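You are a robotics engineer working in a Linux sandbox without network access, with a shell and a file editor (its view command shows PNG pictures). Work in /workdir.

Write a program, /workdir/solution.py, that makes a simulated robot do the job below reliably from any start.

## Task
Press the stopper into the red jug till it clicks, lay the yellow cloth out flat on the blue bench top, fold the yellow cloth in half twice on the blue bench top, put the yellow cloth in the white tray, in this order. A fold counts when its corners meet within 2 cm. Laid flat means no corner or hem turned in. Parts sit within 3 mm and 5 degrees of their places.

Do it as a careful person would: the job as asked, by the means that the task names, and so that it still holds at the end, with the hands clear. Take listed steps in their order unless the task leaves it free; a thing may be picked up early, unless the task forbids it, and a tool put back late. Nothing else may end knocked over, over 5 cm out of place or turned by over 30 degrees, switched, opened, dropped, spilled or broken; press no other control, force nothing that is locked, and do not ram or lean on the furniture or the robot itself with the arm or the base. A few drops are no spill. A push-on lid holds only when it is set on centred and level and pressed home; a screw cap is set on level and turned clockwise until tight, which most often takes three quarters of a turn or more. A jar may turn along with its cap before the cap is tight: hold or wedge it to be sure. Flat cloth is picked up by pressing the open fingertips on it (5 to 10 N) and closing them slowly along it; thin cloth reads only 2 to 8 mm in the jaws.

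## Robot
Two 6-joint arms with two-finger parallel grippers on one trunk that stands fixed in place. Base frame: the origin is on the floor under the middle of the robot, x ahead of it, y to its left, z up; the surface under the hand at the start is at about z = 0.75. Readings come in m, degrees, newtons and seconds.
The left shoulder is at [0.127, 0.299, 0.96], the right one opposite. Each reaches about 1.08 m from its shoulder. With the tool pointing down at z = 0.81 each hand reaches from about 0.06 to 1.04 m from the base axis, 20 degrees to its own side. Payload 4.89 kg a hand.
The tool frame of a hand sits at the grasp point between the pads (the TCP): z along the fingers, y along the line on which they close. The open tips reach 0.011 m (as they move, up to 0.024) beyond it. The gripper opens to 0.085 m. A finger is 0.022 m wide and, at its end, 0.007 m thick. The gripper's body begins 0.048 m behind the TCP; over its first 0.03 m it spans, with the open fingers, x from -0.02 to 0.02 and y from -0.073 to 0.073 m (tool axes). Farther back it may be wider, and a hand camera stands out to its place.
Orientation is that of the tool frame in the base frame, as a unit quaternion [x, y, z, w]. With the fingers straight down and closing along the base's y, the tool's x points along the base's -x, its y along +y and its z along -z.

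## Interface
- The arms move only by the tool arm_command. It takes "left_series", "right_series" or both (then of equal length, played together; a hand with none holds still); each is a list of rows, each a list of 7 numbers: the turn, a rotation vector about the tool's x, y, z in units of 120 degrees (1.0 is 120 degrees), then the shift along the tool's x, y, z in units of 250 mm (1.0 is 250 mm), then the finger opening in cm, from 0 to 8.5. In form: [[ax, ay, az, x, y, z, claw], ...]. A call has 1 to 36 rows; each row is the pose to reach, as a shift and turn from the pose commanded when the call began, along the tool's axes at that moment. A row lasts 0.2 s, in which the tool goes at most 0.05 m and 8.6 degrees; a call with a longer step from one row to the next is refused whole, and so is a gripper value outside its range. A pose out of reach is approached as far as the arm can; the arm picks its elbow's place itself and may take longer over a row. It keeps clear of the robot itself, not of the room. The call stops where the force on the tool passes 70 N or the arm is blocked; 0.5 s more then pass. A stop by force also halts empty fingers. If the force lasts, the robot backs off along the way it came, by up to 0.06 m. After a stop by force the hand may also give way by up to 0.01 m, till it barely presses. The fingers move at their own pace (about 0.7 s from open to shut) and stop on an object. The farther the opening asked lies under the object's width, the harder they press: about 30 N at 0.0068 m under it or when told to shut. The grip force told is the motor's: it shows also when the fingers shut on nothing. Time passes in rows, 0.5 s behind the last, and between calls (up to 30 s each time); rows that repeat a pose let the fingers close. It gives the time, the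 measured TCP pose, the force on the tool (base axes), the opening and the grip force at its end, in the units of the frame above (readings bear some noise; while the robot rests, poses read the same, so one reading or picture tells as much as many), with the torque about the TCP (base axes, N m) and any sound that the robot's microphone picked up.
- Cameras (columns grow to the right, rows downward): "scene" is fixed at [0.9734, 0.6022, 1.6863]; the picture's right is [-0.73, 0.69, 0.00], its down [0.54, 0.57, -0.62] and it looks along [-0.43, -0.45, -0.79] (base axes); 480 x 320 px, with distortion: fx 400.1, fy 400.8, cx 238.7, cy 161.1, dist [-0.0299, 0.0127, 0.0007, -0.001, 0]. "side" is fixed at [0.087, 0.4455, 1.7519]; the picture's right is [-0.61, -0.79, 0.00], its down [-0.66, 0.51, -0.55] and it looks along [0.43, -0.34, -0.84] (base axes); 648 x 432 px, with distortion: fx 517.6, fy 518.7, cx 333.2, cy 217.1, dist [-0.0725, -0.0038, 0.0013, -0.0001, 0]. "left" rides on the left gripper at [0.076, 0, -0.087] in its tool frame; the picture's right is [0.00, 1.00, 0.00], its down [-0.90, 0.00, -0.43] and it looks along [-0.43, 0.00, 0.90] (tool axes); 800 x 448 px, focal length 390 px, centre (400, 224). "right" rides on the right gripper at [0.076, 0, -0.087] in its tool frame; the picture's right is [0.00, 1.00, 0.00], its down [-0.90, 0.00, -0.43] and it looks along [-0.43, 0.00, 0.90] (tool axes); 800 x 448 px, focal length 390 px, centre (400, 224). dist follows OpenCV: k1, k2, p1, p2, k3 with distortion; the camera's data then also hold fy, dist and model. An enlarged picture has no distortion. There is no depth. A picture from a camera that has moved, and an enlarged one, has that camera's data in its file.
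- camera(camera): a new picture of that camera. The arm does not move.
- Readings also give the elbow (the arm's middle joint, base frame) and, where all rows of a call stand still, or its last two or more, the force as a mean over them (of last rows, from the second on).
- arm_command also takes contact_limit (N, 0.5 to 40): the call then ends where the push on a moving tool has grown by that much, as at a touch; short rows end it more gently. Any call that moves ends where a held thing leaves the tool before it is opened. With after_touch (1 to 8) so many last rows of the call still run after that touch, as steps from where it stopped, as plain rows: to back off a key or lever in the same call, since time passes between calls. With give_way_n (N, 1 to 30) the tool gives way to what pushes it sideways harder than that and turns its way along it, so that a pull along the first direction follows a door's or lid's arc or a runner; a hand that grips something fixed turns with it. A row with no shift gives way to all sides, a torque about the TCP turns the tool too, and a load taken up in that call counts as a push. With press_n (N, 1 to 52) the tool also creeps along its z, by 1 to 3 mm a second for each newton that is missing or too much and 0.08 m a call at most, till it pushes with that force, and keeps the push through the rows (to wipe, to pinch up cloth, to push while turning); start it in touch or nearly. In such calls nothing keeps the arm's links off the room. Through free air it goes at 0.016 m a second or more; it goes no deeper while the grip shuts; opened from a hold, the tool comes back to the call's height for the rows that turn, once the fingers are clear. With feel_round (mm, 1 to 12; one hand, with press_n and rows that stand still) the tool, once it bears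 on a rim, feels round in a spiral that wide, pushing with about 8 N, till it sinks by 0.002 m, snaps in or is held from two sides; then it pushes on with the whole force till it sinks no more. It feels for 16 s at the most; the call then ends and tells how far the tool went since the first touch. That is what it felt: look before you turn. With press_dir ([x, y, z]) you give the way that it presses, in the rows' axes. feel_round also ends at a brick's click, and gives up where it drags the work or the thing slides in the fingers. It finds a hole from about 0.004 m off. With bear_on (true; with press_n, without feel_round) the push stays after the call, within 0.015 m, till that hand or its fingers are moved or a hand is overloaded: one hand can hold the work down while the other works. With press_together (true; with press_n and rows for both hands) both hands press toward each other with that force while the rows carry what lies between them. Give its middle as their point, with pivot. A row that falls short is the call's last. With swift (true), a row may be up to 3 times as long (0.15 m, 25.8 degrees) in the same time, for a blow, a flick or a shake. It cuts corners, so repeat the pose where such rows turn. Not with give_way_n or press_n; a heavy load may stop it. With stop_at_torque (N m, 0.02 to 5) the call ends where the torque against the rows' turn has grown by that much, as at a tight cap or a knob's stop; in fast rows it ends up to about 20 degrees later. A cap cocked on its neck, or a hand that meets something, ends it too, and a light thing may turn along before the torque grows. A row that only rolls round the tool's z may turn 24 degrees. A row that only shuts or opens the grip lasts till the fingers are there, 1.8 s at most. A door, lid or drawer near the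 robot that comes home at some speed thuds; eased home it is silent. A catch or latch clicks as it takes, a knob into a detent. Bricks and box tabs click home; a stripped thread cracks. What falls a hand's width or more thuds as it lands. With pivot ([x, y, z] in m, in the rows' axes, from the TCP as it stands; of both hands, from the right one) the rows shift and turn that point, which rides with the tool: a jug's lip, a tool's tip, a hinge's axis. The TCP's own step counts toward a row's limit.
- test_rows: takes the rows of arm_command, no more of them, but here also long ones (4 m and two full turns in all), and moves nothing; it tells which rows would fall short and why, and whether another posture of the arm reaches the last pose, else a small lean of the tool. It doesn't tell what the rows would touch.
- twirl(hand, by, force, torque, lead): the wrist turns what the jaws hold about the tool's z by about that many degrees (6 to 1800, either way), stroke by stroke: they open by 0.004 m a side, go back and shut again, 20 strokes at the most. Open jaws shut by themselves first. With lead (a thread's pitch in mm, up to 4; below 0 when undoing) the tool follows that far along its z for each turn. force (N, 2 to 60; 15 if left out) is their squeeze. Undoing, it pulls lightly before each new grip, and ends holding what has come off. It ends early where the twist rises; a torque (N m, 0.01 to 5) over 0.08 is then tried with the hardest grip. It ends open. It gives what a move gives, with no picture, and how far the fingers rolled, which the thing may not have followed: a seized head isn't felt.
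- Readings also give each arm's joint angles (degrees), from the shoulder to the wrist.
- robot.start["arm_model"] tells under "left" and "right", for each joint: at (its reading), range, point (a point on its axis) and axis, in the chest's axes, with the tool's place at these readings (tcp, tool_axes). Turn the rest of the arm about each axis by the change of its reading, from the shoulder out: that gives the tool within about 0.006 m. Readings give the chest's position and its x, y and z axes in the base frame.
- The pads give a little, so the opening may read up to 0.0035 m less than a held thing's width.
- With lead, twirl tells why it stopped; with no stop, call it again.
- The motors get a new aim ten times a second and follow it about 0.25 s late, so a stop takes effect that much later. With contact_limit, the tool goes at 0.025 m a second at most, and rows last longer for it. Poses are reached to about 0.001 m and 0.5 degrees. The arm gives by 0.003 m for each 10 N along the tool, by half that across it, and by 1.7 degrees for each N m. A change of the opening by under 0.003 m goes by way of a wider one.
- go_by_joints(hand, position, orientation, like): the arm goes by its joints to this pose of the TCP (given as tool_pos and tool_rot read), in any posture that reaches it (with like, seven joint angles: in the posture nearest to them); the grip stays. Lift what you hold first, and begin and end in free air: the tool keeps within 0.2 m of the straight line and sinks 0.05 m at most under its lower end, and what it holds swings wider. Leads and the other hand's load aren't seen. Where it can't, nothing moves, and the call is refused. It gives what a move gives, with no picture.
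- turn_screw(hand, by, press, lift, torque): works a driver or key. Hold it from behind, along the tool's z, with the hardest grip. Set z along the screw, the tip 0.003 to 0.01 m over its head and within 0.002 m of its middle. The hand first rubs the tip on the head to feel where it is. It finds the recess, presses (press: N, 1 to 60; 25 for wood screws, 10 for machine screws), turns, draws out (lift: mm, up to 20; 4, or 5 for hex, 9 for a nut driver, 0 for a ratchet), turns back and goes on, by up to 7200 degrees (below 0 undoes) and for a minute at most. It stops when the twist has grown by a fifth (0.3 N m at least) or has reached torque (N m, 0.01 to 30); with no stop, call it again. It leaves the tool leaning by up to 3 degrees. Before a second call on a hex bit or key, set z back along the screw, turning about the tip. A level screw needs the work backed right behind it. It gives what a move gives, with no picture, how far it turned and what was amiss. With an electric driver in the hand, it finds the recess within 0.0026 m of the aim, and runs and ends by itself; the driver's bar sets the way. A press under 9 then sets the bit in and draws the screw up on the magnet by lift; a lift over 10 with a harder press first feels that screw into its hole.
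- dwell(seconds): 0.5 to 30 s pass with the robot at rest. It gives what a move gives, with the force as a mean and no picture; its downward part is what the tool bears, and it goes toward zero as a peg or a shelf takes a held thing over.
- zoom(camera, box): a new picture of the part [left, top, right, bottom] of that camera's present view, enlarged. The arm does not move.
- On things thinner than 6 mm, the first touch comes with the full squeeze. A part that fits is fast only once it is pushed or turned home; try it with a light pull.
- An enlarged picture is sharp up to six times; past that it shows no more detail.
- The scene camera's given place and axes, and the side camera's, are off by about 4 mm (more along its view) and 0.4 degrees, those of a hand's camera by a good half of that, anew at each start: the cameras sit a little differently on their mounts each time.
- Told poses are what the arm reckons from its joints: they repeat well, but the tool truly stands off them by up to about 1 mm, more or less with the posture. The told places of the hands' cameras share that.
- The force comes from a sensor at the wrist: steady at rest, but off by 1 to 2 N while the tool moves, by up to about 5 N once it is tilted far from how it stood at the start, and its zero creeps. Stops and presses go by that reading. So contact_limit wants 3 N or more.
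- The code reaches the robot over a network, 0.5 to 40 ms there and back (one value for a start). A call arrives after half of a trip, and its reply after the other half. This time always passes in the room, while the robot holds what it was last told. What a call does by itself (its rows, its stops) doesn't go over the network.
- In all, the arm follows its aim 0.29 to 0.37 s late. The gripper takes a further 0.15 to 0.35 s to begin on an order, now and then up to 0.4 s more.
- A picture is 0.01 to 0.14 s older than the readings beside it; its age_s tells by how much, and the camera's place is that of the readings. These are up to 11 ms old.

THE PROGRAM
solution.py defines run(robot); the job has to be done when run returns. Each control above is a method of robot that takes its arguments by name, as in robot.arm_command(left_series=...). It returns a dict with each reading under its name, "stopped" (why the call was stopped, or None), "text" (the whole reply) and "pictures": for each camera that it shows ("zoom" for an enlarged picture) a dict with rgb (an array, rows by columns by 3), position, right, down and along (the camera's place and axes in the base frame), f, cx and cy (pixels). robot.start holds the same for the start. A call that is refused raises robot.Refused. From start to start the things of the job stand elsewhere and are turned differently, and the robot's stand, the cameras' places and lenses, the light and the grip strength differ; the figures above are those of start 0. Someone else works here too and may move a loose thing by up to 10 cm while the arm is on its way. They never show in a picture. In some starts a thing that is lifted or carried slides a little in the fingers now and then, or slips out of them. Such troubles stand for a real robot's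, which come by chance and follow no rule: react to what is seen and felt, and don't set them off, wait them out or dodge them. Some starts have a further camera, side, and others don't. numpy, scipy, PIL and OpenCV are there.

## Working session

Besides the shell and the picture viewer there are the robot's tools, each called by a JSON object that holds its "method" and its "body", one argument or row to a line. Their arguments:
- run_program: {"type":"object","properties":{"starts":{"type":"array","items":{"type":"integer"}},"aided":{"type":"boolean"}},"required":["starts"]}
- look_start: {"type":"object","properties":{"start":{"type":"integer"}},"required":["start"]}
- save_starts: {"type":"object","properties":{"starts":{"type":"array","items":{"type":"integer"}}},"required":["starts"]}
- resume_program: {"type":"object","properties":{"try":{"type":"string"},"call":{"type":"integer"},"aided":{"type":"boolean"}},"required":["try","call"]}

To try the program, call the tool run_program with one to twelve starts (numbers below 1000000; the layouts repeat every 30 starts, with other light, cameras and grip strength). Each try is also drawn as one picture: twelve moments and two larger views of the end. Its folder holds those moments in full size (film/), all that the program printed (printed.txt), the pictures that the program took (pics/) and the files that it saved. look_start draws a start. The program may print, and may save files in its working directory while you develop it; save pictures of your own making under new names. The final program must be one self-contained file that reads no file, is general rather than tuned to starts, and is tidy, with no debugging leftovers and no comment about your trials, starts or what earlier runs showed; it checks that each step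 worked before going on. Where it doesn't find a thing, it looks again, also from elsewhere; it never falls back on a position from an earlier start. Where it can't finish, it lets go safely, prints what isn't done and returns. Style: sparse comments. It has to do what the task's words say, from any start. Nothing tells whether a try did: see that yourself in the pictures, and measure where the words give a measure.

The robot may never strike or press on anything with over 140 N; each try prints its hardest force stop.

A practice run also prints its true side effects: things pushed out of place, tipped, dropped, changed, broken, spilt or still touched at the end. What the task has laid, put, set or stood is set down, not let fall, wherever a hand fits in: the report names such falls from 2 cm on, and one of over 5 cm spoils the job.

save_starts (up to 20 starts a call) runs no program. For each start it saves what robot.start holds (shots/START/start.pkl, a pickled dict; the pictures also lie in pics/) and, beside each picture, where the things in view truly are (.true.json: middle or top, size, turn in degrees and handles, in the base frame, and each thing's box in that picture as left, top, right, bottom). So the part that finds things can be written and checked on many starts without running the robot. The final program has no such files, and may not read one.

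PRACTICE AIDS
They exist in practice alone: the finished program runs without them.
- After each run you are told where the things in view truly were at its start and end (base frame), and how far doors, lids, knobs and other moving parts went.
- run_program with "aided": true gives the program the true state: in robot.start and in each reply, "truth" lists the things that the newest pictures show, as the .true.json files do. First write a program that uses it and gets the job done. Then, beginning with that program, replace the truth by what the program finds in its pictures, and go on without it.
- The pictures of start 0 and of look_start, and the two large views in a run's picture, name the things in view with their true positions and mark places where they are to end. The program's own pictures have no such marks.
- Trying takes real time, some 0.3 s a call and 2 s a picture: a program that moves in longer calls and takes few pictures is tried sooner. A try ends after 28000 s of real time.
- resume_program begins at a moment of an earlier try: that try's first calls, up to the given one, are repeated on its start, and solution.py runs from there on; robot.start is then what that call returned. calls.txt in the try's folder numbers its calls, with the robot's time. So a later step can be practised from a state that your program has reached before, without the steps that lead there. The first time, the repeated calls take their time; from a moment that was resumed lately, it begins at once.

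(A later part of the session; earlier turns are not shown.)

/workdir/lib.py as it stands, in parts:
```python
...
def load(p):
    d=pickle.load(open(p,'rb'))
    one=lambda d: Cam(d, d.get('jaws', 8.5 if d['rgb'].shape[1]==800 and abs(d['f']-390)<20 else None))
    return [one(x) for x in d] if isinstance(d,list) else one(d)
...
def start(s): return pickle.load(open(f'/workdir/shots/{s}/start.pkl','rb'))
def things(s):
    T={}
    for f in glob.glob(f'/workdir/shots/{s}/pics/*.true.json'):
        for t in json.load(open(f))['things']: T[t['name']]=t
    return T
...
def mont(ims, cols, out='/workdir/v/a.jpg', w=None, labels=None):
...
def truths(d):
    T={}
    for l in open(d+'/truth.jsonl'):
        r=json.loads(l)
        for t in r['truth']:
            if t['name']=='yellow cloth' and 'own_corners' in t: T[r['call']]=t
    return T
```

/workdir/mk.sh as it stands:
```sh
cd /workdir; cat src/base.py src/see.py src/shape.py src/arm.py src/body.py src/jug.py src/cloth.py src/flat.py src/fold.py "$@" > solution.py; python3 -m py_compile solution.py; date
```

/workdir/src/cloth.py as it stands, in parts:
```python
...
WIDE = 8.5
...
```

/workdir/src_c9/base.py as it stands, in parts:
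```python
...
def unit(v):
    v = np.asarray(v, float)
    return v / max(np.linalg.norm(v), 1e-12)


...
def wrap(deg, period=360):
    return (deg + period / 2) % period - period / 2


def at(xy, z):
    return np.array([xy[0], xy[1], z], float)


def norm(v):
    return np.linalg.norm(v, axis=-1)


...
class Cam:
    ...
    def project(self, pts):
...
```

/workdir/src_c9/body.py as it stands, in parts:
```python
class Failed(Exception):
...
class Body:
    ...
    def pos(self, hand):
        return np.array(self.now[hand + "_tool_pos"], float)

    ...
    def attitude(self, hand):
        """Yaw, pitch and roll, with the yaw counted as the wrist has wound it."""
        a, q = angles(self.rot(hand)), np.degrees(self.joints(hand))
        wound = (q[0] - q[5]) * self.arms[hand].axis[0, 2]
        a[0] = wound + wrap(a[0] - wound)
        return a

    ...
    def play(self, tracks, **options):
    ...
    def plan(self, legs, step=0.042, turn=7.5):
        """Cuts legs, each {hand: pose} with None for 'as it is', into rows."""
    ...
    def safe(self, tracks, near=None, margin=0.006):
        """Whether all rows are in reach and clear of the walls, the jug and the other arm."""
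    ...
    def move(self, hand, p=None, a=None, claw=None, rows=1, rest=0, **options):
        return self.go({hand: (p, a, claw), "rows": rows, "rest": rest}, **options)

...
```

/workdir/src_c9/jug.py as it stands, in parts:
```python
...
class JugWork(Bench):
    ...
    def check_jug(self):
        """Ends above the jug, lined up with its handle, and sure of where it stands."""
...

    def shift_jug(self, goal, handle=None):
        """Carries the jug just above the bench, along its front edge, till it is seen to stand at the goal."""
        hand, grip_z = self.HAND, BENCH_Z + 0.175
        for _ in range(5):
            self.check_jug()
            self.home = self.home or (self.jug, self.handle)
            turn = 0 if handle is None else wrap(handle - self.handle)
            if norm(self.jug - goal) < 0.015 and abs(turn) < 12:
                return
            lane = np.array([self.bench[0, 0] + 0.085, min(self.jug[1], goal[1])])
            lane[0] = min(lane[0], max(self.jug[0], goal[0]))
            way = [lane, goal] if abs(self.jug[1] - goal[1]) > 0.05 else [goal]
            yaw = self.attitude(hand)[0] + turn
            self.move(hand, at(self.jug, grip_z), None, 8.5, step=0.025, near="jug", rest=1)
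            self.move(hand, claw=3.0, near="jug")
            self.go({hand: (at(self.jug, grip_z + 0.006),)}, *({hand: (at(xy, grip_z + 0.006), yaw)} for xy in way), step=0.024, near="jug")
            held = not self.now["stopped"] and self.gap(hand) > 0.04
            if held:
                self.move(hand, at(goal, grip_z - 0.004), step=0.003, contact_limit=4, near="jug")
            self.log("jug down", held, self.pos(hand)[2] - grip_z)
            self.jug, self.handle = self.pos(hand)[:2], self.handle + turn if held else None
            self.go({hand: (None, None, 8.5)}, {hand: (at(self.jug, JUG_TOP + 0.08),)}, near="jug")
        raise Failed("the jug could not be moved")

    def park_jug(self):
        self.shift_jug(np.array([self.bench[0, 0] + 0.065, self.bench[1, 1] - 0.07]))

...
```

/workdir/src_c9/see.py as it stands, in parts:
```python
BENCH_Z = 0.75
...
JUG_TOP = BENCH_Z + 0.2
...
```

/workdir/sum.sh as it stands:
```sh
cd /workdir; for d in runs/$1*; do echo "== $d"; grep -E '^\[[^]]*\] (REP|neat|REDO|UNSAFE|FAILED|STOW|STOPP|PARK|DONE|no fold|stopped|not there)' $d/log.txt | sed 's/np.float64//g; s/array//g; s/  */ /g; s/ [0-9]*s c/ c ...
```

View /workdir/runs/072_start56/film.png

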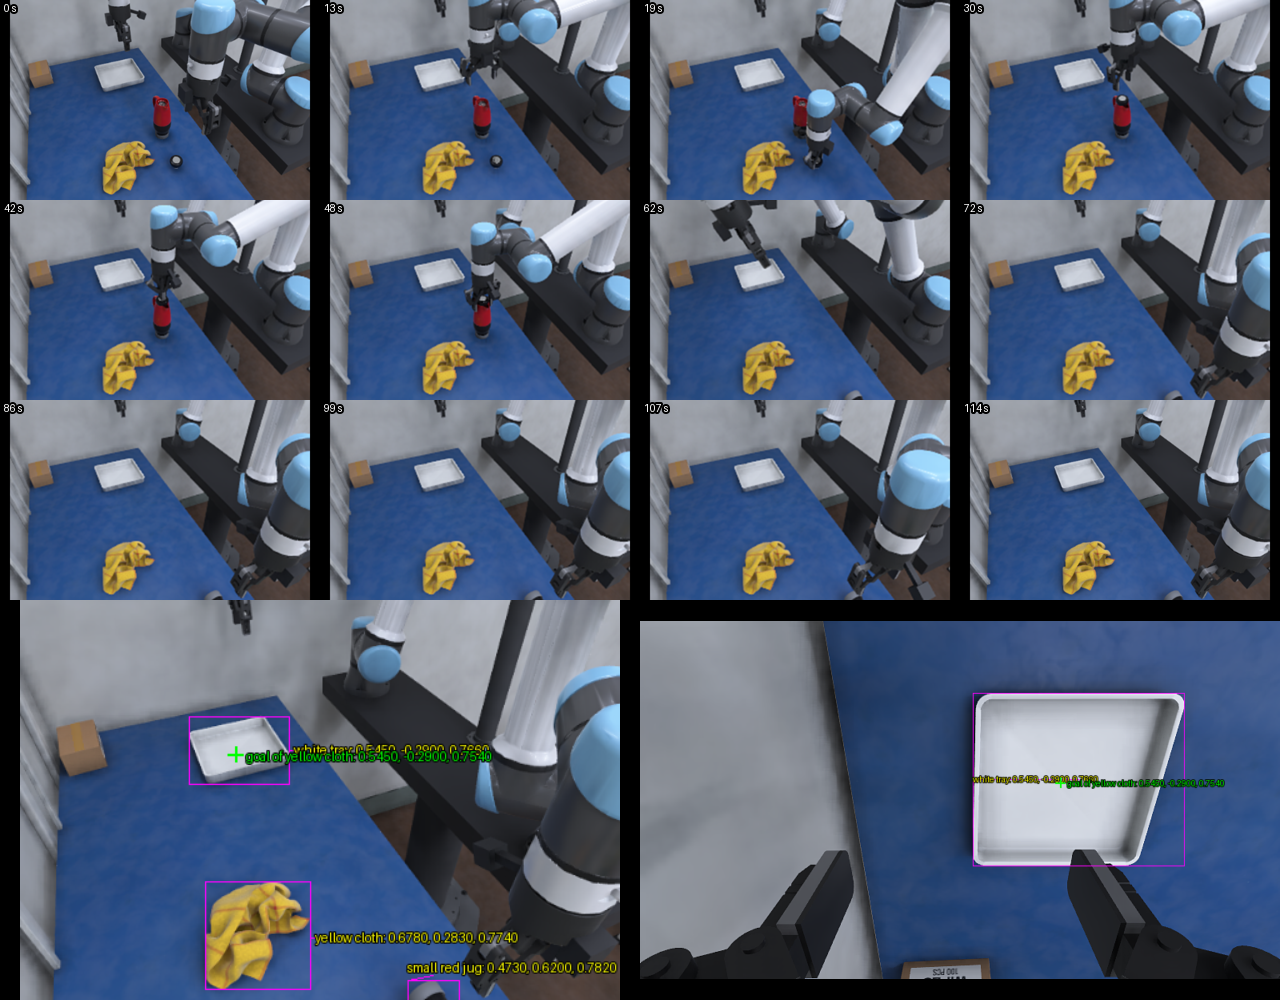

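```bash
cd /workdir && cat > t31.py <<'E'
from lib import *
ims=[]
for s in range(30):
    try: st=start(s)
    except Exception: continue
    T=things(s); j=T['small red jug']
    for name in ('scene','side'):
        if name not in st['pictures']: continue
        c=Cam(st['pictures'][name]); p=np.array(j['centre']); d=p-c.pos
        el=np.degrees(np.arcsin(-d[2]/norm(d))); px=c.K[0,0]/norm(d)
        ims.append((el-px/40,s,name,el,px,c,p))
ims.sort(key=lambda t:t[0]); out=[]
for _,s,name,el,px,c,p in ims[:4]:
    print(s,name,round(el),round(px)); u,v=c.project(p); r=int(px*0.13); u,v=int(u),int(v)
    out.append(cv2.resize(c.rgb[max(v-r,0):v+r,max(u-r,0):u+r],(400,400),interpolation=cv2.INTER_CUBIC))
mont(out,4)
E
python3 t31.py; grep -h "jug down" runs/0*/log.txt | awk '{print $6, int($7*1000+0.5)}' | sort | uniq -c; ls runs/072_start55/film runs/072_start56/film
```

```text
3 scene 38 403
6 side 35 266
7 scene 40 440
6 scene 42 422
      5 -0.000200000000000089 0
      1 -0.000300000000000078 0
      2 -0.000500000000000056 0
      1 -0.0008000000000000229 0
      1 -0.0043000000000000815 0
      2 -9.999999999998899e-05 0
      7 0.0 0
      5 0.00019999999999997797 0
      8 0.00029999999999996696 0
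      6 0.00039999999999995595 0
      4 0.0004999999999999449 0
      2 0.0005999999999999339 0
      1 0.0006999999999999229 0
      1 0.0007999999999999119 0
      1 0.0010000000000000009 0
      1 0.0023999999999999577 0
      1 0.0027999999999999137 0
      1 0.0044999999999999485 0
      1 0.0050000000000000044 0
      1 0.00539999999999996 0
      1 0.005499999999999949 0
      1 0.006099999999999994 0
      1 0.006399999999999961 0
      1 0.006799999999999917 0
      1 0.008099999999999996 0
      1 0.012699999999999934 0
      1 9.999999999998899e-05 0
     25 True 0
      4 True 1
      1 True 2
      1 True 3
      1 True 4
      2 True 6
runs/072_start55/film:
00_0s.png
01_25s.png
02_48s.png
03_67s.png
04_98s.png
05_130s.png
06_175s.png
07_221s.png
08_279s.png
09_311s.png
10_366s.png
11_433s.png

runs/072_start56/film:
00_0s.png
01_13s.png
02_19s.png
03_30s.png
04_42s.png
05_48s.png
06_62s.png
07_72s.png
08_86s.png
09_99s.png
10_107s.png
11_114s.png
```

View /workdir/v/a.jpg

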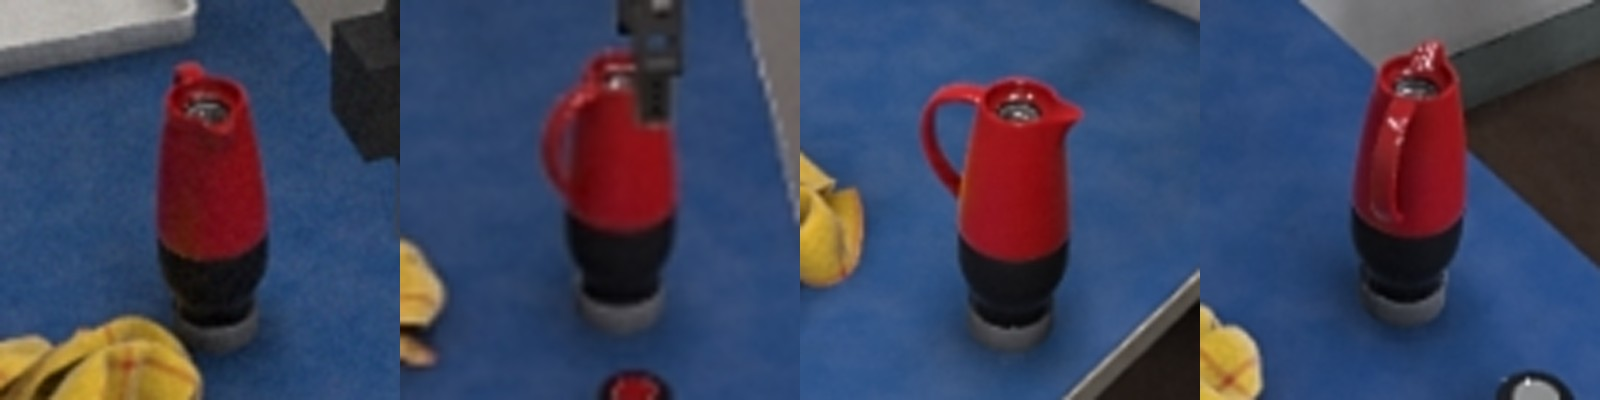

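```bash
cd /workdir && python3 - <<'E'
s=open('src/jug.py').read()
a=s.index('    def shift_jug(self'); b=s.index('    def park_jug')
s=s[:a]+'''    def carry_jug(self, way, yaw):
        """Carries the jug in short legs and sets it down early if it slides in the fingers, before its foot can drag far."""
        hand, gap, z = self.HAND, self.gap(self.HAND), self.pos(self.HAND)[2]
        track = self.plan([{hand: (at(self.jug, z + 0.015),)}] + [{hand: (at(xy, z + 0.015), yaw)} for xy in way], 0.013, 4)[hand]
        if not self.safe({hand: track}, "jug"):
            way = []
        for i in range(0, len(track) if way else 0, 2):
            if self.play({hand: track[i:i + 2]})["stopped"] or abs(self.gap(hand) - gap) > 0.0012:
                self.log("REP jug slid", gap, self.gap(hand))
                self.play({hand: [track[i]]})
                break
        self.move(hand, at(self.pos(hand), z - 0.004), step=0.003, contact_limit=4, near="jug")
        self.log("jug down", self.pos(hand)[2] - z)

    def shift_jug(self, goal, handle=None):
        """Moves the jug along the bench's front edge till it is seen to stand at the goal."""
        hand = self.HAND
        for _ in range(10):
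            self.check_jug()
            self.home = self.home or (self.jug, self.handle)
            turn = 0 if handle is None else wrap(handle - self.handle)
            if norm(self.jug - goal) < 0.015 and abs(turn) < 12:
                return
            lane = np.array([self.bench[0, 0] + 0.085, min(self.jug[1], goal[1])])
            lane[0] = min(lane[0], max(self.jug[0], goal[0]))
            yaw = self.attitude(hand)[0]
            self.move(hand, at(self.jug, BENCH_Z + 0.175), None, WIDE, step=0.025, near="jug", rest=1)
            self.move(hand, claw=3.0, near="jug")
            self.carry_jug([lane, goal] if abs(self.jug[1] - goal[1]) > 0.05 else [goal], yaw + turn)
            self.jug, self.handle = self.pos(hand)[:2], self.handle + self.attitude(hand)[0] - yaw
            self.move(hand, claw=WIDE, near="jug")
            self.move(hand, at(self.jug, JUG_TOP + 0.08), near="jug")
        raise Failed("the jug could not be moved")

'''+s[b:]
open('src/jug.py','w').write(s)
E
cat > t32.py <<'E'
from lib import *
ims=[];L=[]
for d in ['072_start49','072_start53']:
    T=truths('runs/'+d)
    for f in sorted(glob.glob(f'runs/{d}/cure*.pkl')):
        c=load(f); n=int(os.path.basename(f)[4:7]); k=int(f[-5]); C=np.array(T[n]['own_corners']); u,v=c.project(C[k]+0.012*unit(C.mean(0)-C[k])).astype(int)
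        im=c.rgb.copy(); cv2.circle(im,tuple(c.project(C[k]).astype(int)),1,(255,0,255),-1)
        im=cv2.copyMakeBorder(im,100,100,100,100,0)[v:v+200,u:u+200]; ims.append(im); L.append(d[-2:]+os.path.basename(f)[4:-4]+' z%d'%(C[k][2]*1000-750))
mont(ims,4,labels=L,w=390)
E
python3 t32.py
```

```text
(no output)
```

View /workdir/v/a.jpg

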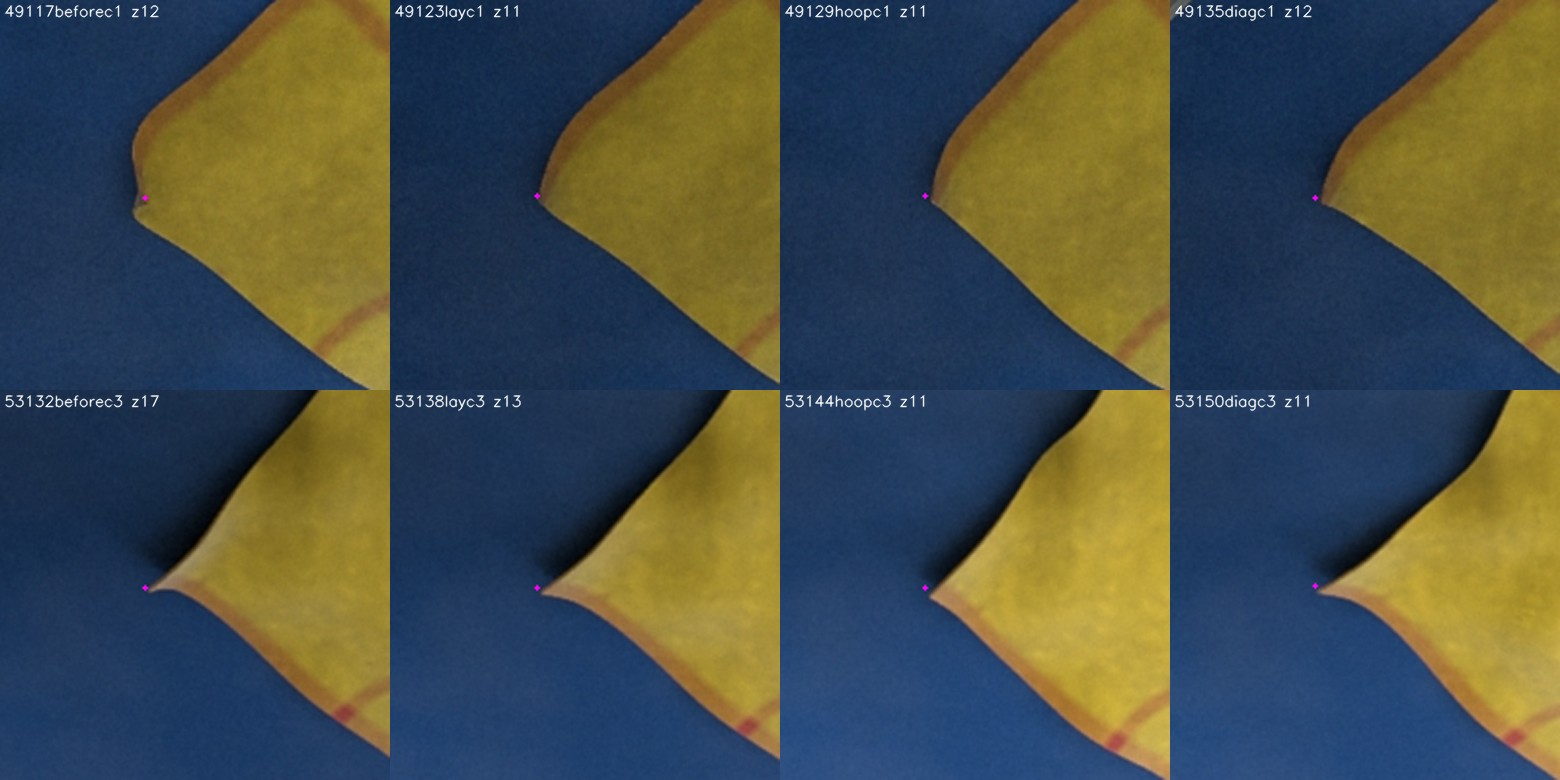

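```bash
cd /workdir && for s in 50 51 55; do echo == $s; awk '/REP pack/{f=1} f' runs/072_start$s/log.txt | grep -E "spine off|pinched|rubbed|press_n': 7|tray \(" | sed 's/np.float64//g; s/array//g; s/  */ /g; s/ [0-9]*s c/ c/; s/{.press_n.: 7}//' | cut -c1-110 | head -24; done; sh sum.sh 072 | grep -E "==|hang|stuck" | cut -c1-150; grep -hE "stripe|pinched" runs/072_start{49,53}/log.txt | tail -40 | cut -c1-120 | grep -B2 -A1 stripe | tail -16
```

```text
== 50
[362.9 c176] tray (([ 0.696, -0.293]), ([0.12, 0.12]), 0.0, np.True_) (([ 0.696, -0.293]), ([0.12, 0.12]), 0.0
[374.6 c180] rubbed None
[383.0 c185] spine off -0.0034917864064133502
 c187 t387.4  r:6 p[ 0.7028 -0.1019 0.7748] a[ 0. -0. 2.] f[ 0.4 -0.7 8.2] g0.0348 0.8 
 c188 t389.9  r:2 p[ 0.7023 -0.1022 0.776 ] a[ 0. -0. 2.] f[ 1.2 -0.7 6.8] g0.0232 0.7 
 c189 t391.8  r:2 p[ 0.7021 -0.1023 0.7765] a[-0. -0. 2.] f[-0.1 -0.8 7.7] g0.0136 8.0 
 c190 t394.1  r:2 p[ 0.7024 -0.1021 0.7763] a[ 0. -0. 2.] f[0.6 1.4 8.6] g0.0 17.9 
[394.1 c190] pinched [(0.0, 17.9)] []
[410.6 c200] rubbed None
[419.1 c205] spine off -0.0020001087742273077
 c207 t423.3  r:6 p[ 0.7001 -0.0946 0.7749] a[0. 0. 4.] f[ 1.4 -0.4 8.1] g0.0345 0.4 
 c208 t425.1  r:2 p[ 0.6998 -0.0942 0.7753] a[0. 0. 4.] f[ 0.9 -0.5 6.9] g0.0223 0.2 
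 c209 t427.4  r:2 p[ 0.7 -0.0939 0.7761] a[0. 0. 4.] f[-0.2 -1.1 8.2] g0.0107 0.1 
 c210 t433.4  r:2 p[ 0.7002 -0.0944 0.7759] a[0. 0. 4.] f[-0.3 -0.9 6.7] g0.0017 0.1 
[436.5 c212] pinched [(0.0, 17.7)] [[0.0017], [0.0017]]
[447.9 c220] spine off -0.002555971740002493
 c222 t451.9  r:6 p[ 0.7033 -0.0937 0.7747] a[2. 0. 4.] f[ 0.4 -2.7 6.1] g0.0345 1.6 
 c223 t453.7  r:2 p[ 0.7032 -0.0928 0.7754] a[2. 0. 4.] f[ 0.2 -0.4 6.7] g0.0212 3.3 
 c224 t455.3  r:2 p[ 0.7035 -0.0929 0.776 ] a[1. 0. 4.] f[0.5 0. 3.1] g0.0119 1.2 ['stopped in row 2 (right ha
 c225 t461.6  r:2 p[ 0.7038 -0.0938 0.7762] a[1. 0. 4.] f[-0.5 -1.5 7.1] g0.0043 6.1 
[461.6 c225] pinched [(0.0043, 6.1)] []
== 51
[325.2 c157] tray (([ 0.639, -0.342]), ([0.118, 0.117]), 0.0, np.True_) (([ 0.64, -0.34]), ([0.117, 0.119]), 0
[337.2 c161] rubbed None
[345.6 c166] spine off -0.0034989129199431927
 c168 t350.7  r:6 p[ 0.6304 -0.1505 0.7739] a[ 0. -0. 3.] f[0.2 2.7 8.8] g0.0348 1.8 
 c169 t352.2  r:2 p[ 0.6306 -0.1503 0.7749] a[ 0. -0. 2.] f[0.3 2.4 6.3] g0.0227 1.2 
 c170 t353.6  r:2 p[ 0.6306 -0.1508 0.7756] a[ 0. -0. 2.] f[1.4 1. 5.9] g0.0112 4.0 
 c171 t359.9  r:2 p[ 0.6304 -0.1511 0.7758] a[ 0. -0. 2.] f[-0.5 0.8 7. ] g0.0088 15.6 
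[359.9 c171] pinched [(0.0088, 15.6)] []
[377.3 c181] rubbed None
[385.9 c186] spine off -0.0024510178364599037
 c188 t390.3  r:6 p[ 0.639 -0.1443 0.7737] a[-0. 0. 4.] f[-2.1 -2.6 8.1] g0.0348 2.5 
 c189 t392.0  r:2 p[ 0.6394 -0.1431 0.7745] a[-0. 0. 4.] f[-2.2 0.2 8.8] g0.0231 0.7 
 c190 t393.9  r:2 p[ 0.6397 -0.1434 0.7752] a[-0. 0. 4.] f[-0.1 -0.4 9.1] g0.0108 3.3 
 c191 t395.5  r:2 p[ 0.6395 -0.1431 0.7751] a[-0. 0. 4.] f[-0.9 1.4 7.5] g0.0 32.6 
[395.5 c191] pinched [(0.0, 32.6)] []
[406.9 c199] spine off -0.0032331118215970928
 c201 t412.0  r:6 p[ 0.6399 -0.1472 0.7739] a[2. 0. 4.] f[-2.6 -2.4 8.9] g0.0348 2.0 
 c202 t413.5  r:2 p[ 0.6401 -0.1462 0.7746] a[2. 0. 4.] f[0. 0.8 6.7] g0.0227 2.4 
 c203 t415.7  r:2 p[ 0.6401 -0.1459 0.7753] a[2. 0. 4.] f[1.5 1.7 6.9] g0.0116 2.6 
 c204 t418.0  r:2 p[ 0.6403 -0.1464 0.7755] a[2. 0. 4.] f[1.9 0.7 6.9] g0.0 32.3 
[418.0 c204] pinched [(0.0, 32.3)] []
[434.7 c214] rubbed None
[443.4 c219] spine off -0.002448459748876511
 c221 t448.5  r:6 p[ 0.6375 -0.1348 0.7736] a[-0. 0. 4.] f[-0.7 1.4 5.9] g0.0341 0.6 
== 55
[360.0 c173] tray (([ 0.541, -0.338]), ([0.119, 0.118]), 0.0, np.True_) (([ 0.543, -0.337]), ([0.119, 0.119]),
[371.5 c177] rubbed None
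[380.0 c182] spine off -0.0004769322338284976
 c184 t383.9  r:6 p[ 0.5379 -0.1408 0.7748] a[-0. -0. 2.] f[0.2 0.7 8.1] g0.0343 1.5 
 c185 t385.4  r:2 p[ 0.5379 -0.1399 0.7761] a[-0. -0. 2.] f[1.7 1.2 7.8] g0.0231 0.6 
 c186 t386.9  r:2 p[ 0.5378 -0.1407 0.7769] a[-0. -0. 2.] f[1.2 0.4 8.2] g0.0129 8.8 
 c187 t388.4  r:2 p[ 0.5378 -0.1403 0.7794] a[-0. -0. 2.] f[-1.7 0.7 11.8] g0.0065 17.5 
[388.4 c187] pinched [(0.0065, 17.5)] []
== runs/072_start49
[297.7 c147] REP hang [0.0024, 0.0024] (+29,+162,z-163) (+5,-161,z-162) (+25,-166,z-159) (+31,+167,z-156) w291 [-2.2 -0.9 2.7]
[346.7 c169] REP stuck [0.004, 0.012]
[360.1 c175] REP stuck [0.004, 0.0124]
[377.4 c184] REP hang [0.0036, 0.012] (+10,-34,z-183) (+20,-13,z-182) (-2,-77,z-158) (+18,-93,z-133) w134 [-2.5 -1.4 3.1]
== runs/072_start50
[290.4 c140] REP hang [0.0023, 0.0023] (+42,-162,z-152) (+29,-157,z-167) (+16,+168,z-167) (+34,+161,z-158) w296 [-0.1 1.6 2.2]
[345.3 c165] REP hang [0.0035, 0.0035] (-5,-77,z-147) (+7,-78,z-151) (+9,-82,z-155) (+14,-91,z-130) w136 [0.5 1.9 2.6]
== runs/072_start51
[242.6 c115] REP hang [0.0023, 0.002] (+18,+171,z-165) (+27,-163,z-167) (+18,-171,z-153) (+32,+160,z-158) w295 [0.5 0.6 0.3]
[290.4 c137] REP stuck [0.0029, 0.0116]
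[306.3 c146] REP hang [0.0029, 0.0036] (+24,-82,z-151) (+9,-77,z-153) (+7,-82,z-151) (+23,-88,z-131) w135 [0.1 0.6 1.2]
== runs/072_start53
[344.7 c162] REP hang [0.0019, 0.0019] (+26,+167,z-156) (+31,+158,z-163) (+19,-164,z-167) (+43,-162,z-153) w298 [-1.9 -2.1 -1.1]
[400.6 c187] REP hang [0.0041, 0.0031] (+2,+89,z-149) (+1,+61,z-163) (+17,+92,z-133) (+32,+88,z-128) w134 [-0.8 -1.3 -0.9]
== runs/072_start55
[286.8 c137] REP hang [0.002, 0.002] (+24,+171,z-154) (+27,+166,z-165) (+18,-168,z-167) (+27,-152,z-144) w298 [-2. 0.6 -0.2]
[341.2 c162] REP hang [0.0037, 0.0031] (-5,+91,z-148) (-3,+87,z-147) (+3,+62,z-156) (+3,+76,z-123) w135 [-1.1 -0.7 -0.8]
== runs/072_start56
[131.5 213s c71] pinched [(0.0032, 6.5), (0.002, 12.7)] []
[283.5 428s c141] stripe left 0.006911083929914785 -0.003
[283.5 428s c142] stripe right -0.006204622067278794 0.003
[292.7 448s c144] pinched [(0.0024, 9.3), (0.0024, 6.1)] []
[332.3 531s c163] stripe left -0.006284910963702594 0.006000000000000002
[332.3 532s c164] stripe right 0.00899083718526538 -0.011
[372.4 669s c181] pinched [(0.004, 10.2), (0.012, 30.9)] []
--
[105.8 177s c54] pinched [(0.0031, 5.0), (0.0041, 6.1)] []
[144.7 254s c71] pinched [(0.0031, 6.3), (0.0019, 8.9)] []
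[327.0 530s c154] stripe left -0.002523795901051756 0.0030000000000000005
[327.0 531s c155] stripe right 0.007306511345926756 -0.0030000000000000005
[339.6 566s c159] pinched [(0.0019, 28.2), (0.0019, 28.1)] [[0.0024, 0.0024], [0.0024, 0.0024]]
[379.4 644s c178] stripe left -0.009514280165652346 0.005
[379.4 646s c179] stripe right 0.007774296707902081 0.0
[395.4 710s c184] pinched [(0.0041, 9.2), (0.0036, 8.7)] []
```

```bash
cd /workdir && python3 f2.py 072 | cut -c1-170; cat > t33.py <<'E'
from lib import *
ims=[];L=[]
for d in ['072_start50','072_start51','072_start55','072_start53']:
    for f in sorted(glob.glob(f'runs/{d}/close*pack.pkl'))+sorted(glob.glob(f'runs/{d}/hover*right.pkl'))[-1:]:
        c=load(f); ims.append(c.rgb[:,100:700]); L.append(d[-2:]+os.path.basename(f))
mont(ims,4,labels=L,w=480)
E
python3 t33.py
```

```text
Traceback (most recent call last):
  File "/workdir/f2.py", line 19, in <module>
    P=calls[cp][0]; L,R=P['l'][:2],P['r'][:2]; u=unit(L-R); f=turned(u,-90)
                        ~^^^^^
KeyError: 'l'
```

View /workdir/v/a.jpg

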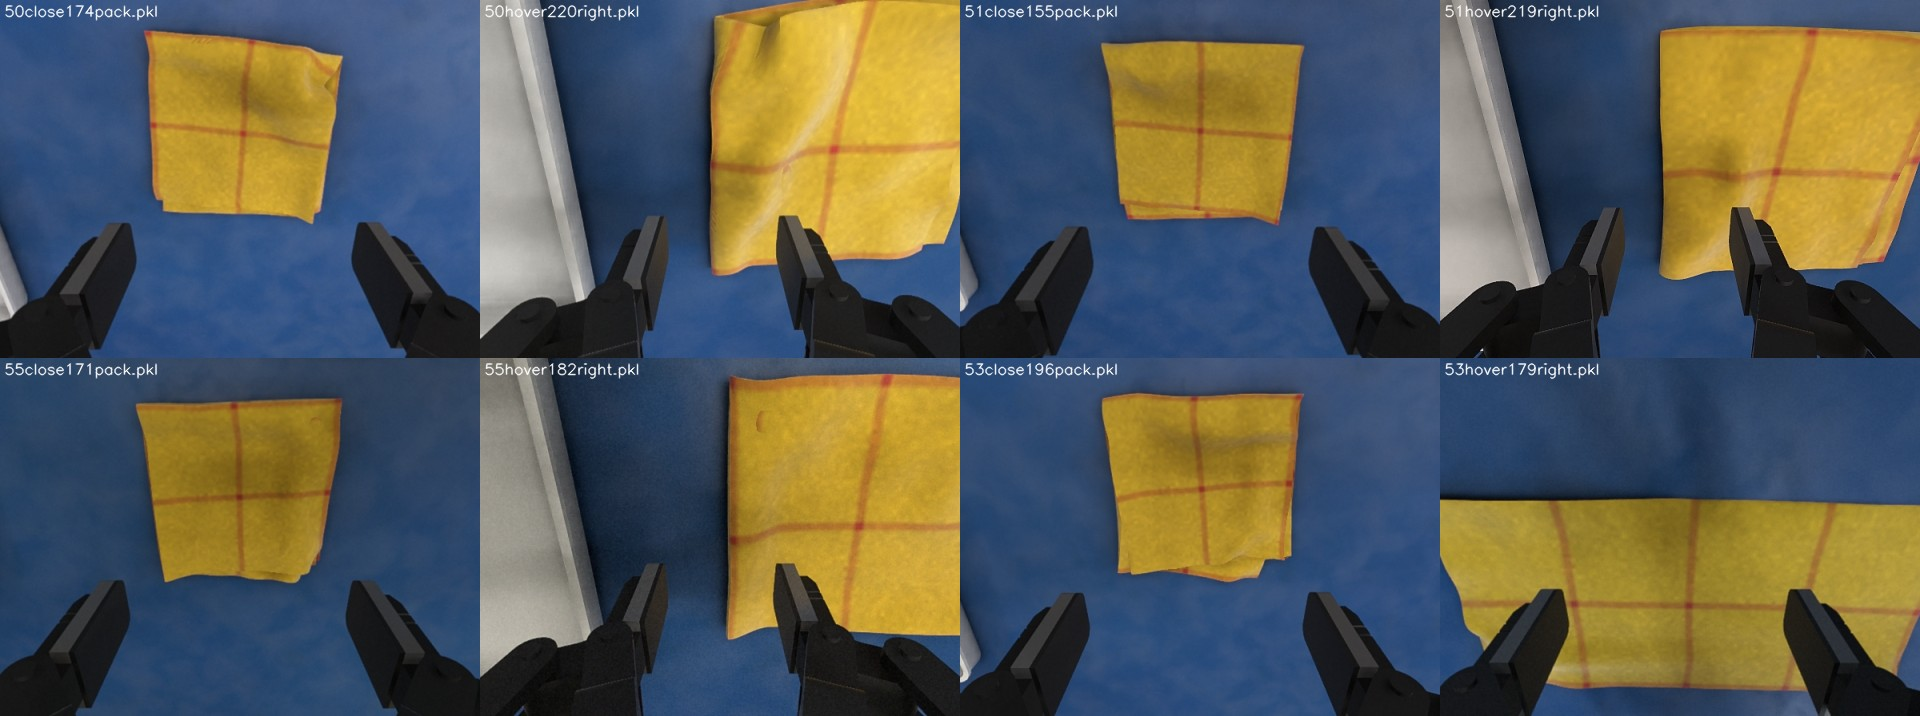

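```bash
cd /workdir; wc -l src/*.py; cat mk.sh; cat src/base.py src/e2.py src/dbg.py
```

```text
    52 src/arm.py
   106 src/base.py
   185 src/body.py
   221 src/cloth.py
   192 src/cloth_old.py
    95 src/dbg.py
    12 src/e1.py
    26 src/e10.py
    47 src/e11.py
    17 src/e2.py
    34 src/e3.py
    15 src/e4.py
    13 src/e4_f2.py
    57 src/e4h.py
    34 src/e5.py
    11 src/e6.py
    24 src/e7.py
    17 src/e8.py
    27 src/e9.py
   244 src/flat.py
   207 src/fold.py
   234 src/jug.py
   162 src/see.py
   164 src/shape.py
  2196 total
cd /workdir; cat src/base.py src/see.py src/shape.py src/arm.py src/body.py src/jug.py src/cloth.py src/flat.py src/fold.py "$@" > solution.py; python3 -m py_compile solution.py; date
from collections import namedtuple

import numpy as np
import cv2
from scipy import ndimage
from scipy.spatial.transform import Rotation

HANDS = ("left", "right")
UP = np.array([0.0, 0.0, 1.0])


def unit(v):
    v = np.asarray(v, float)
    return v / max(np.linalg.norm(v), 1e-12)


def down(yaw=0.0, pitch=0.0, roll=0.0):
    """Fingers down; at yaw 0 they close along y. Pitch leans the tips ahead, roll leans them left."""
    return Rotation.from_euler("YXZ", [-pitch, roll, yaw], degrees=True) * Rotation.from_quat([0, 1, 0, 0])


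def angles(rot):
    pitch, roll, yaw = (rot * down().inv()).as_euler("YXZ", degrees=True)
    return np.array([yaw, -pitch, roll])


def heading(deg):
    return np.array([np.cos(np.radians(deg)), np.sin(np.radians(deg))])


def turned(v, deg):
    return np.asarray(v) @ np.array([heading(deg), heading(deg + 90)])


def bearing(v):
    return float(np.degrees(np.arctan2(v[1], v[0])))


def wrap(deg, period=360):
    return (deg + period / 2) % period - period / 2


def at(xy, z):
    return np.array([xy[0], xy[1], z], float)


def norm(v):
    return np.linalg.norm(v, axis=-1)


def blueness(rgb):
    r, g, b = np.moveaxis(rgb, -1, 0)
    return (b - np.maximum(r, 0.75 * g)) / (rgb.max(-1) + 8)


class Cam:
    def __init__(self, pic, jaws=None):
        self.jaws = jaws
        self.rgb = np.ascontiguousarray(pic["rgb"])
        self.pos = np.array(pic["position"], float)
        self.R = np.array([pic["right"], pic["down"], pic["along"]], float)
        self.K = np.array([[pic["f"], 0, pic["cx"]], [0, pic.get("fy") or pic["f"], pic["cy"]], [0, 0, 1.0]])
        dist = pic.get("dist")
        self.dist = np.zeros(5) if dist is None else np.array(dist, float)
        self.h, self.w = self.rgb.shape[:2]
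        blue = blueness(cv2.blur(self.rgb, (5, 5))[::4, ::4].astype(np.float32))
        self.bench_blue = np.percentile(blue[blue > 0.2], 60) if (blue > 0.2).mean() > 0.03 else 0.45

    def project(self, pts):
        q = (np.asarray(pts, float) - self.pos) @ self.R.T
        z = np.maximum(q[..., 2], 1e-6)
        x, y = np.clip(q[..., 0] / z, -2, 2), np.clip(q[..., 1] / z, -2, 2)
        k1, k2, p1, p2, k3 = self.dist
        r2 = x * x + y * y
        s = 1 + r2 * (k1 + r2 * (k2 + r2 * k3))
        xd = x * s + 2 * p1 * x * y + p2 * (r2 + 2 * x * x)
        yd = y * s + p1 * (r2 + 2 * y * y) + 2 * p2 * x * y
        return np.stack([xd * self.K[0, 0] + self.K[0, 2] - 0.5, yd * self.K[1, 1] + self.K[1, 2] - 0.5], -1)

    def shows(self, u, v):
        """Whether these pixels lie in the picture and clear of the camera's own fingers."""
        seen = (u > 1) & (u < self.w - 2) & (v > 1) & (v < self.h - 2)
        if self.jaws is None:
            return seen
        side, low = np.abs(u - self.K[0, 2]) / self.K[0, 0], (v - self.K[1, 2]) / self.K[1, 1]
        if self.jaws > 8:
            return seen & ((side < 0.31) | (low < np.clip(side - 0.39, 0.11, 0.41)))
        return seen & ((low < 0.12) | ((side < 0.073 * self.jaws - 0.03) & (low < 0.4)))

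    def centre_on_fingers(self):
        """Takes out the camera's sideways error: the open fingers must stand symmetrically in its picture."""
        band = cv2.blur(self.rgb[300:400], (3, 3)).astype(np.float32)
        grey = np.clip((33 - np.ptp(band, axis=-1)) / 25, 0, 1)
        misfit = cv2.matchTemplate(grey[:, 60:-60], np.ascontiguousarray(grey[:, ::-1][:, 100:-100]), cv2.TM_SQDIFF)[0]
        self.pos -= self.R[0] * np.clip((misfit.argmin() - 40) / 2, -12, 12) * 0.115 / self.K[0, 0]
        return self

    def rays(self, px):
        px = np.asarray(px, float)
        n = cv2.undistortPoints(px.reshape(-1, 1, 2) + 0.5, self.K, self.dist).reshape(-1, 2)
        d = np.c_[n, np.ones(len(n))] @ self.R
        return (d / np.linalg.norm(d, axis=1, keepdims=True)).reshape(px.shape[:-1] + (3,))

    def on_plane(self, px, z):
        d = self.rays(px)
        return self.pos + d * ((z - self.pos[2]) / d[..., 2])[..., None]

@guarded
def run(robot):
    b = Job(robot)
    b.overview()
    b.log("bench", b.bench, b.tray)
    b.stopper_jug()
    b.log("STOPPERED")
    b.park_jug()
    b.log("PARKED")
    try:
        b.do_cloth()
        b.log("STOWED")
    except Failed as e:
        b.log("FAILED", e)
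    b.return_jug()
    b.log("DONE")

import time as _time, pickle as _pickle, json as _json
_T0 = _time.time()
def truth(reply, name):
    for x in reply.get("truth") or []:
        if x["name"] == name: return x
def save(name, cams):
    one = lambda cam: dict(rgb=cam.rgb, position=cam.pos, right=cam.R[0], down=cam.R[1], along=cam.R[2], f=cam.K[0,0], fy=cam.K[1,1], cx=cam.K[0,2], cy=cam.K[1,2], dist=cam.dist, jaws=cam.jaws)
    _pickle.dump([one(c) for c in cams] if isinstance(cams, list) else one(cams), open(name + ".pkl", "wb"))
np.set_printoptions(precision=4, suppress=True, linewidth=200)
def _log(self, *a):
    with open("log.txt", "a") as f:
        print(f"[{self.now['time']:.1f} {_time.time()-_T0:.0f}s c{self.ncall}]", *a, file=f)
Body.log = _log
Body.ncall = 0
_call = Body.call
def _call2(self, name, **args):
    r = _call(self, name, **args)
    self.ncall += 1
    extra = [l for l in r["text"].split("\n") if not l.startswith(("left_", "right_", "chest", "time", "left joints", "right joints"))]
    with open("log.txt", "a") as f:
        if name in ("camera", "zoom"):
            print(f"      c{self.ncall} {name} {args}", file=f)
        else:
            hs = [h for h in HANDS if h + "_series" in args]
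            print(f"      c{self.ncall} t{r['time']:.1f}", {k: v for k, v in args.items() if "series" not in k}, *[f"{h[0]}:{len(args[h+'_series'])} p{self.pos(h)} a{angles(self.rot(h)).round(0)} f{self.force(h)} g{self.gap(h)} {r[h+'_gripper_force']}" for h in hs], [e[:170] for e in extra] or "", file=f)
    if r.get("truth"):
        with open("truth.jsonl", "a") as f: print(_json.dumps(dict(call=self.ncall, name=name, truth=r["truth"])), file=f)
    return r
Body.call = _call2
def guarded(f):
    def run(robot):
        import traceback
        try: f(robot)
        except Exception:
            open("log.txt", "a").write(traceback.format_exc()); print("EXC")
    return run
def resumed(robot, layout):
    st = _pickle.load(open(f"/workdir/shots/{layout}/start.pkl", "rb"))
    class R:
        start = st
        Refused = robot.Refused
        def __getattr__(self, k): return getattr(robot, k)
    b = Job(R())
    b.now = robot.start
    b.claw = {h: min(round(b.gap(h) * 100, 1), 8.5) if b.gap(h) > 0.01 else 0.0 for h in HANDS}
    return b

def corners(b):
    t = truth(b.now, "yellow cloth")
    return np.array(t["own_corners"]) if t else np.zeros((4, 3))
def _snap(b, name, half=0.2):
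    p = (b.pos("left") + b.pos("right")) / 2 - 0.07 * UP if norm(b.pos("left") - b.pos("right")) < 0.4 else min((b.pos(h) for h in HANDS), key=lambda p: p[2]) - 0.05 * UP
    cam = Cam(b.robot.start["pictures"]["scene"]); u, v = cam.project(p); r = cam.K[0, 0] * half / norm(p - cam.pos)
    box = [max(u - r, 0), max(v - r * .8, 0), min(u + r, cam.w), min(v + r * .8, cam.h)]
    if box[2] - box[0] > 20 and box[3] - box[1] > 20: save(f"zoom{b.ncall:03d}{name}", b.zoom("scene", box))
    b.log(name, "spread", spread_mm(b), corners(b).ravel(), [b.pos(h) for h in HANDS], [b.gap(h) for h in HANDS])
Body.snap = _snap
def setup(robot, layout, jug):
    b = resumed(robot, layout)
    T = {}
    import glob
    for f in glob.glob(f'/workdir/shots/{layout}/pics/*.true.json'):
        for t in _json.load(open(f))['things']: T[t['name']] = t
    c = np.array(T['blue bench top']['top'][:2]); b.bench = np.array([c - [.345, .605], c + [.345, .605]])
    b.tray = (c + [-.13, -.32], np.array([.115, .115]), 0.0, True); b.jug = np.array(jug); b.stoppered = True
    b.choose_site(); b.cloth = b.site
    return b

def spread_mm(b):
    C = corners(b); return round(1000 * norm(C[:, None] - C[None]).max())

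def report(b, name, way=None):
    C = corners(b); way = b.spine if way is None else way
    D = C[:, :2] - C[:, :2].mean(0)
    b.log("REP", name, "spread", spread_mm(b), " ".join(f"({-d @ way * 1000:+.0f},{d @ turned(way, 90) * 1000:+.0f},z{(c[2] - .75) * 1000:.0f})" for d, c in zip(D, C)))

def hung(b, name):
    b.look("scene"); C = corners(b); L, R = b.pos("left"), b.pos("right"); u = unit((L - R)[:2]); m = (L + R) / 2
    b.log("REP", name, " ".join(f"({(c - m)[:2] @ turned(u, -90) * 1000:+.0f},{(c - m)[:2] @ u * 1000:+.0f},z{(c[2] - m[2]) * 1000:.0f})" for c in C), f"w{norm(L - R) * 1000:.0f}", b.force("left").round(1))

def sides_true(b, name):
    C = corners(b); b.log("REP", name, (1000 * norm(C - np.roll(C, -1, 0))).round(), (1000 * C[:, 2] - 750).round(), truth(b.now, "yellow cloth")["lies_open"])

def corner_zooms(b, name, ks=range(4)):
    cam = b.look("left"); C = corners(b); sides_true(b, name)
    for k in ks:
        u, v = cam.project(C[k] + 0.02 * unit(C.mean(0) - C[k])); u, v = np.clip(u, 45, 755), np.clip(v, 36, 412)
        save(f"zoom{b.ncall:03d}{name}c{k}", b.zoom("left", [u - 45, v - 36, u + 45, v + 36]))

def closeups(b, shape, name, hand="left"):
    try:
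        b.travel({hand: (at(shape.middle + [-0.02, 0], BENCH_Z + 0.2), 0, 8.5)})
        save(f"close{b.ncall + 1:03d}{name}", b.look(hand)); report(b, name)
    except Unsafe: pass
```

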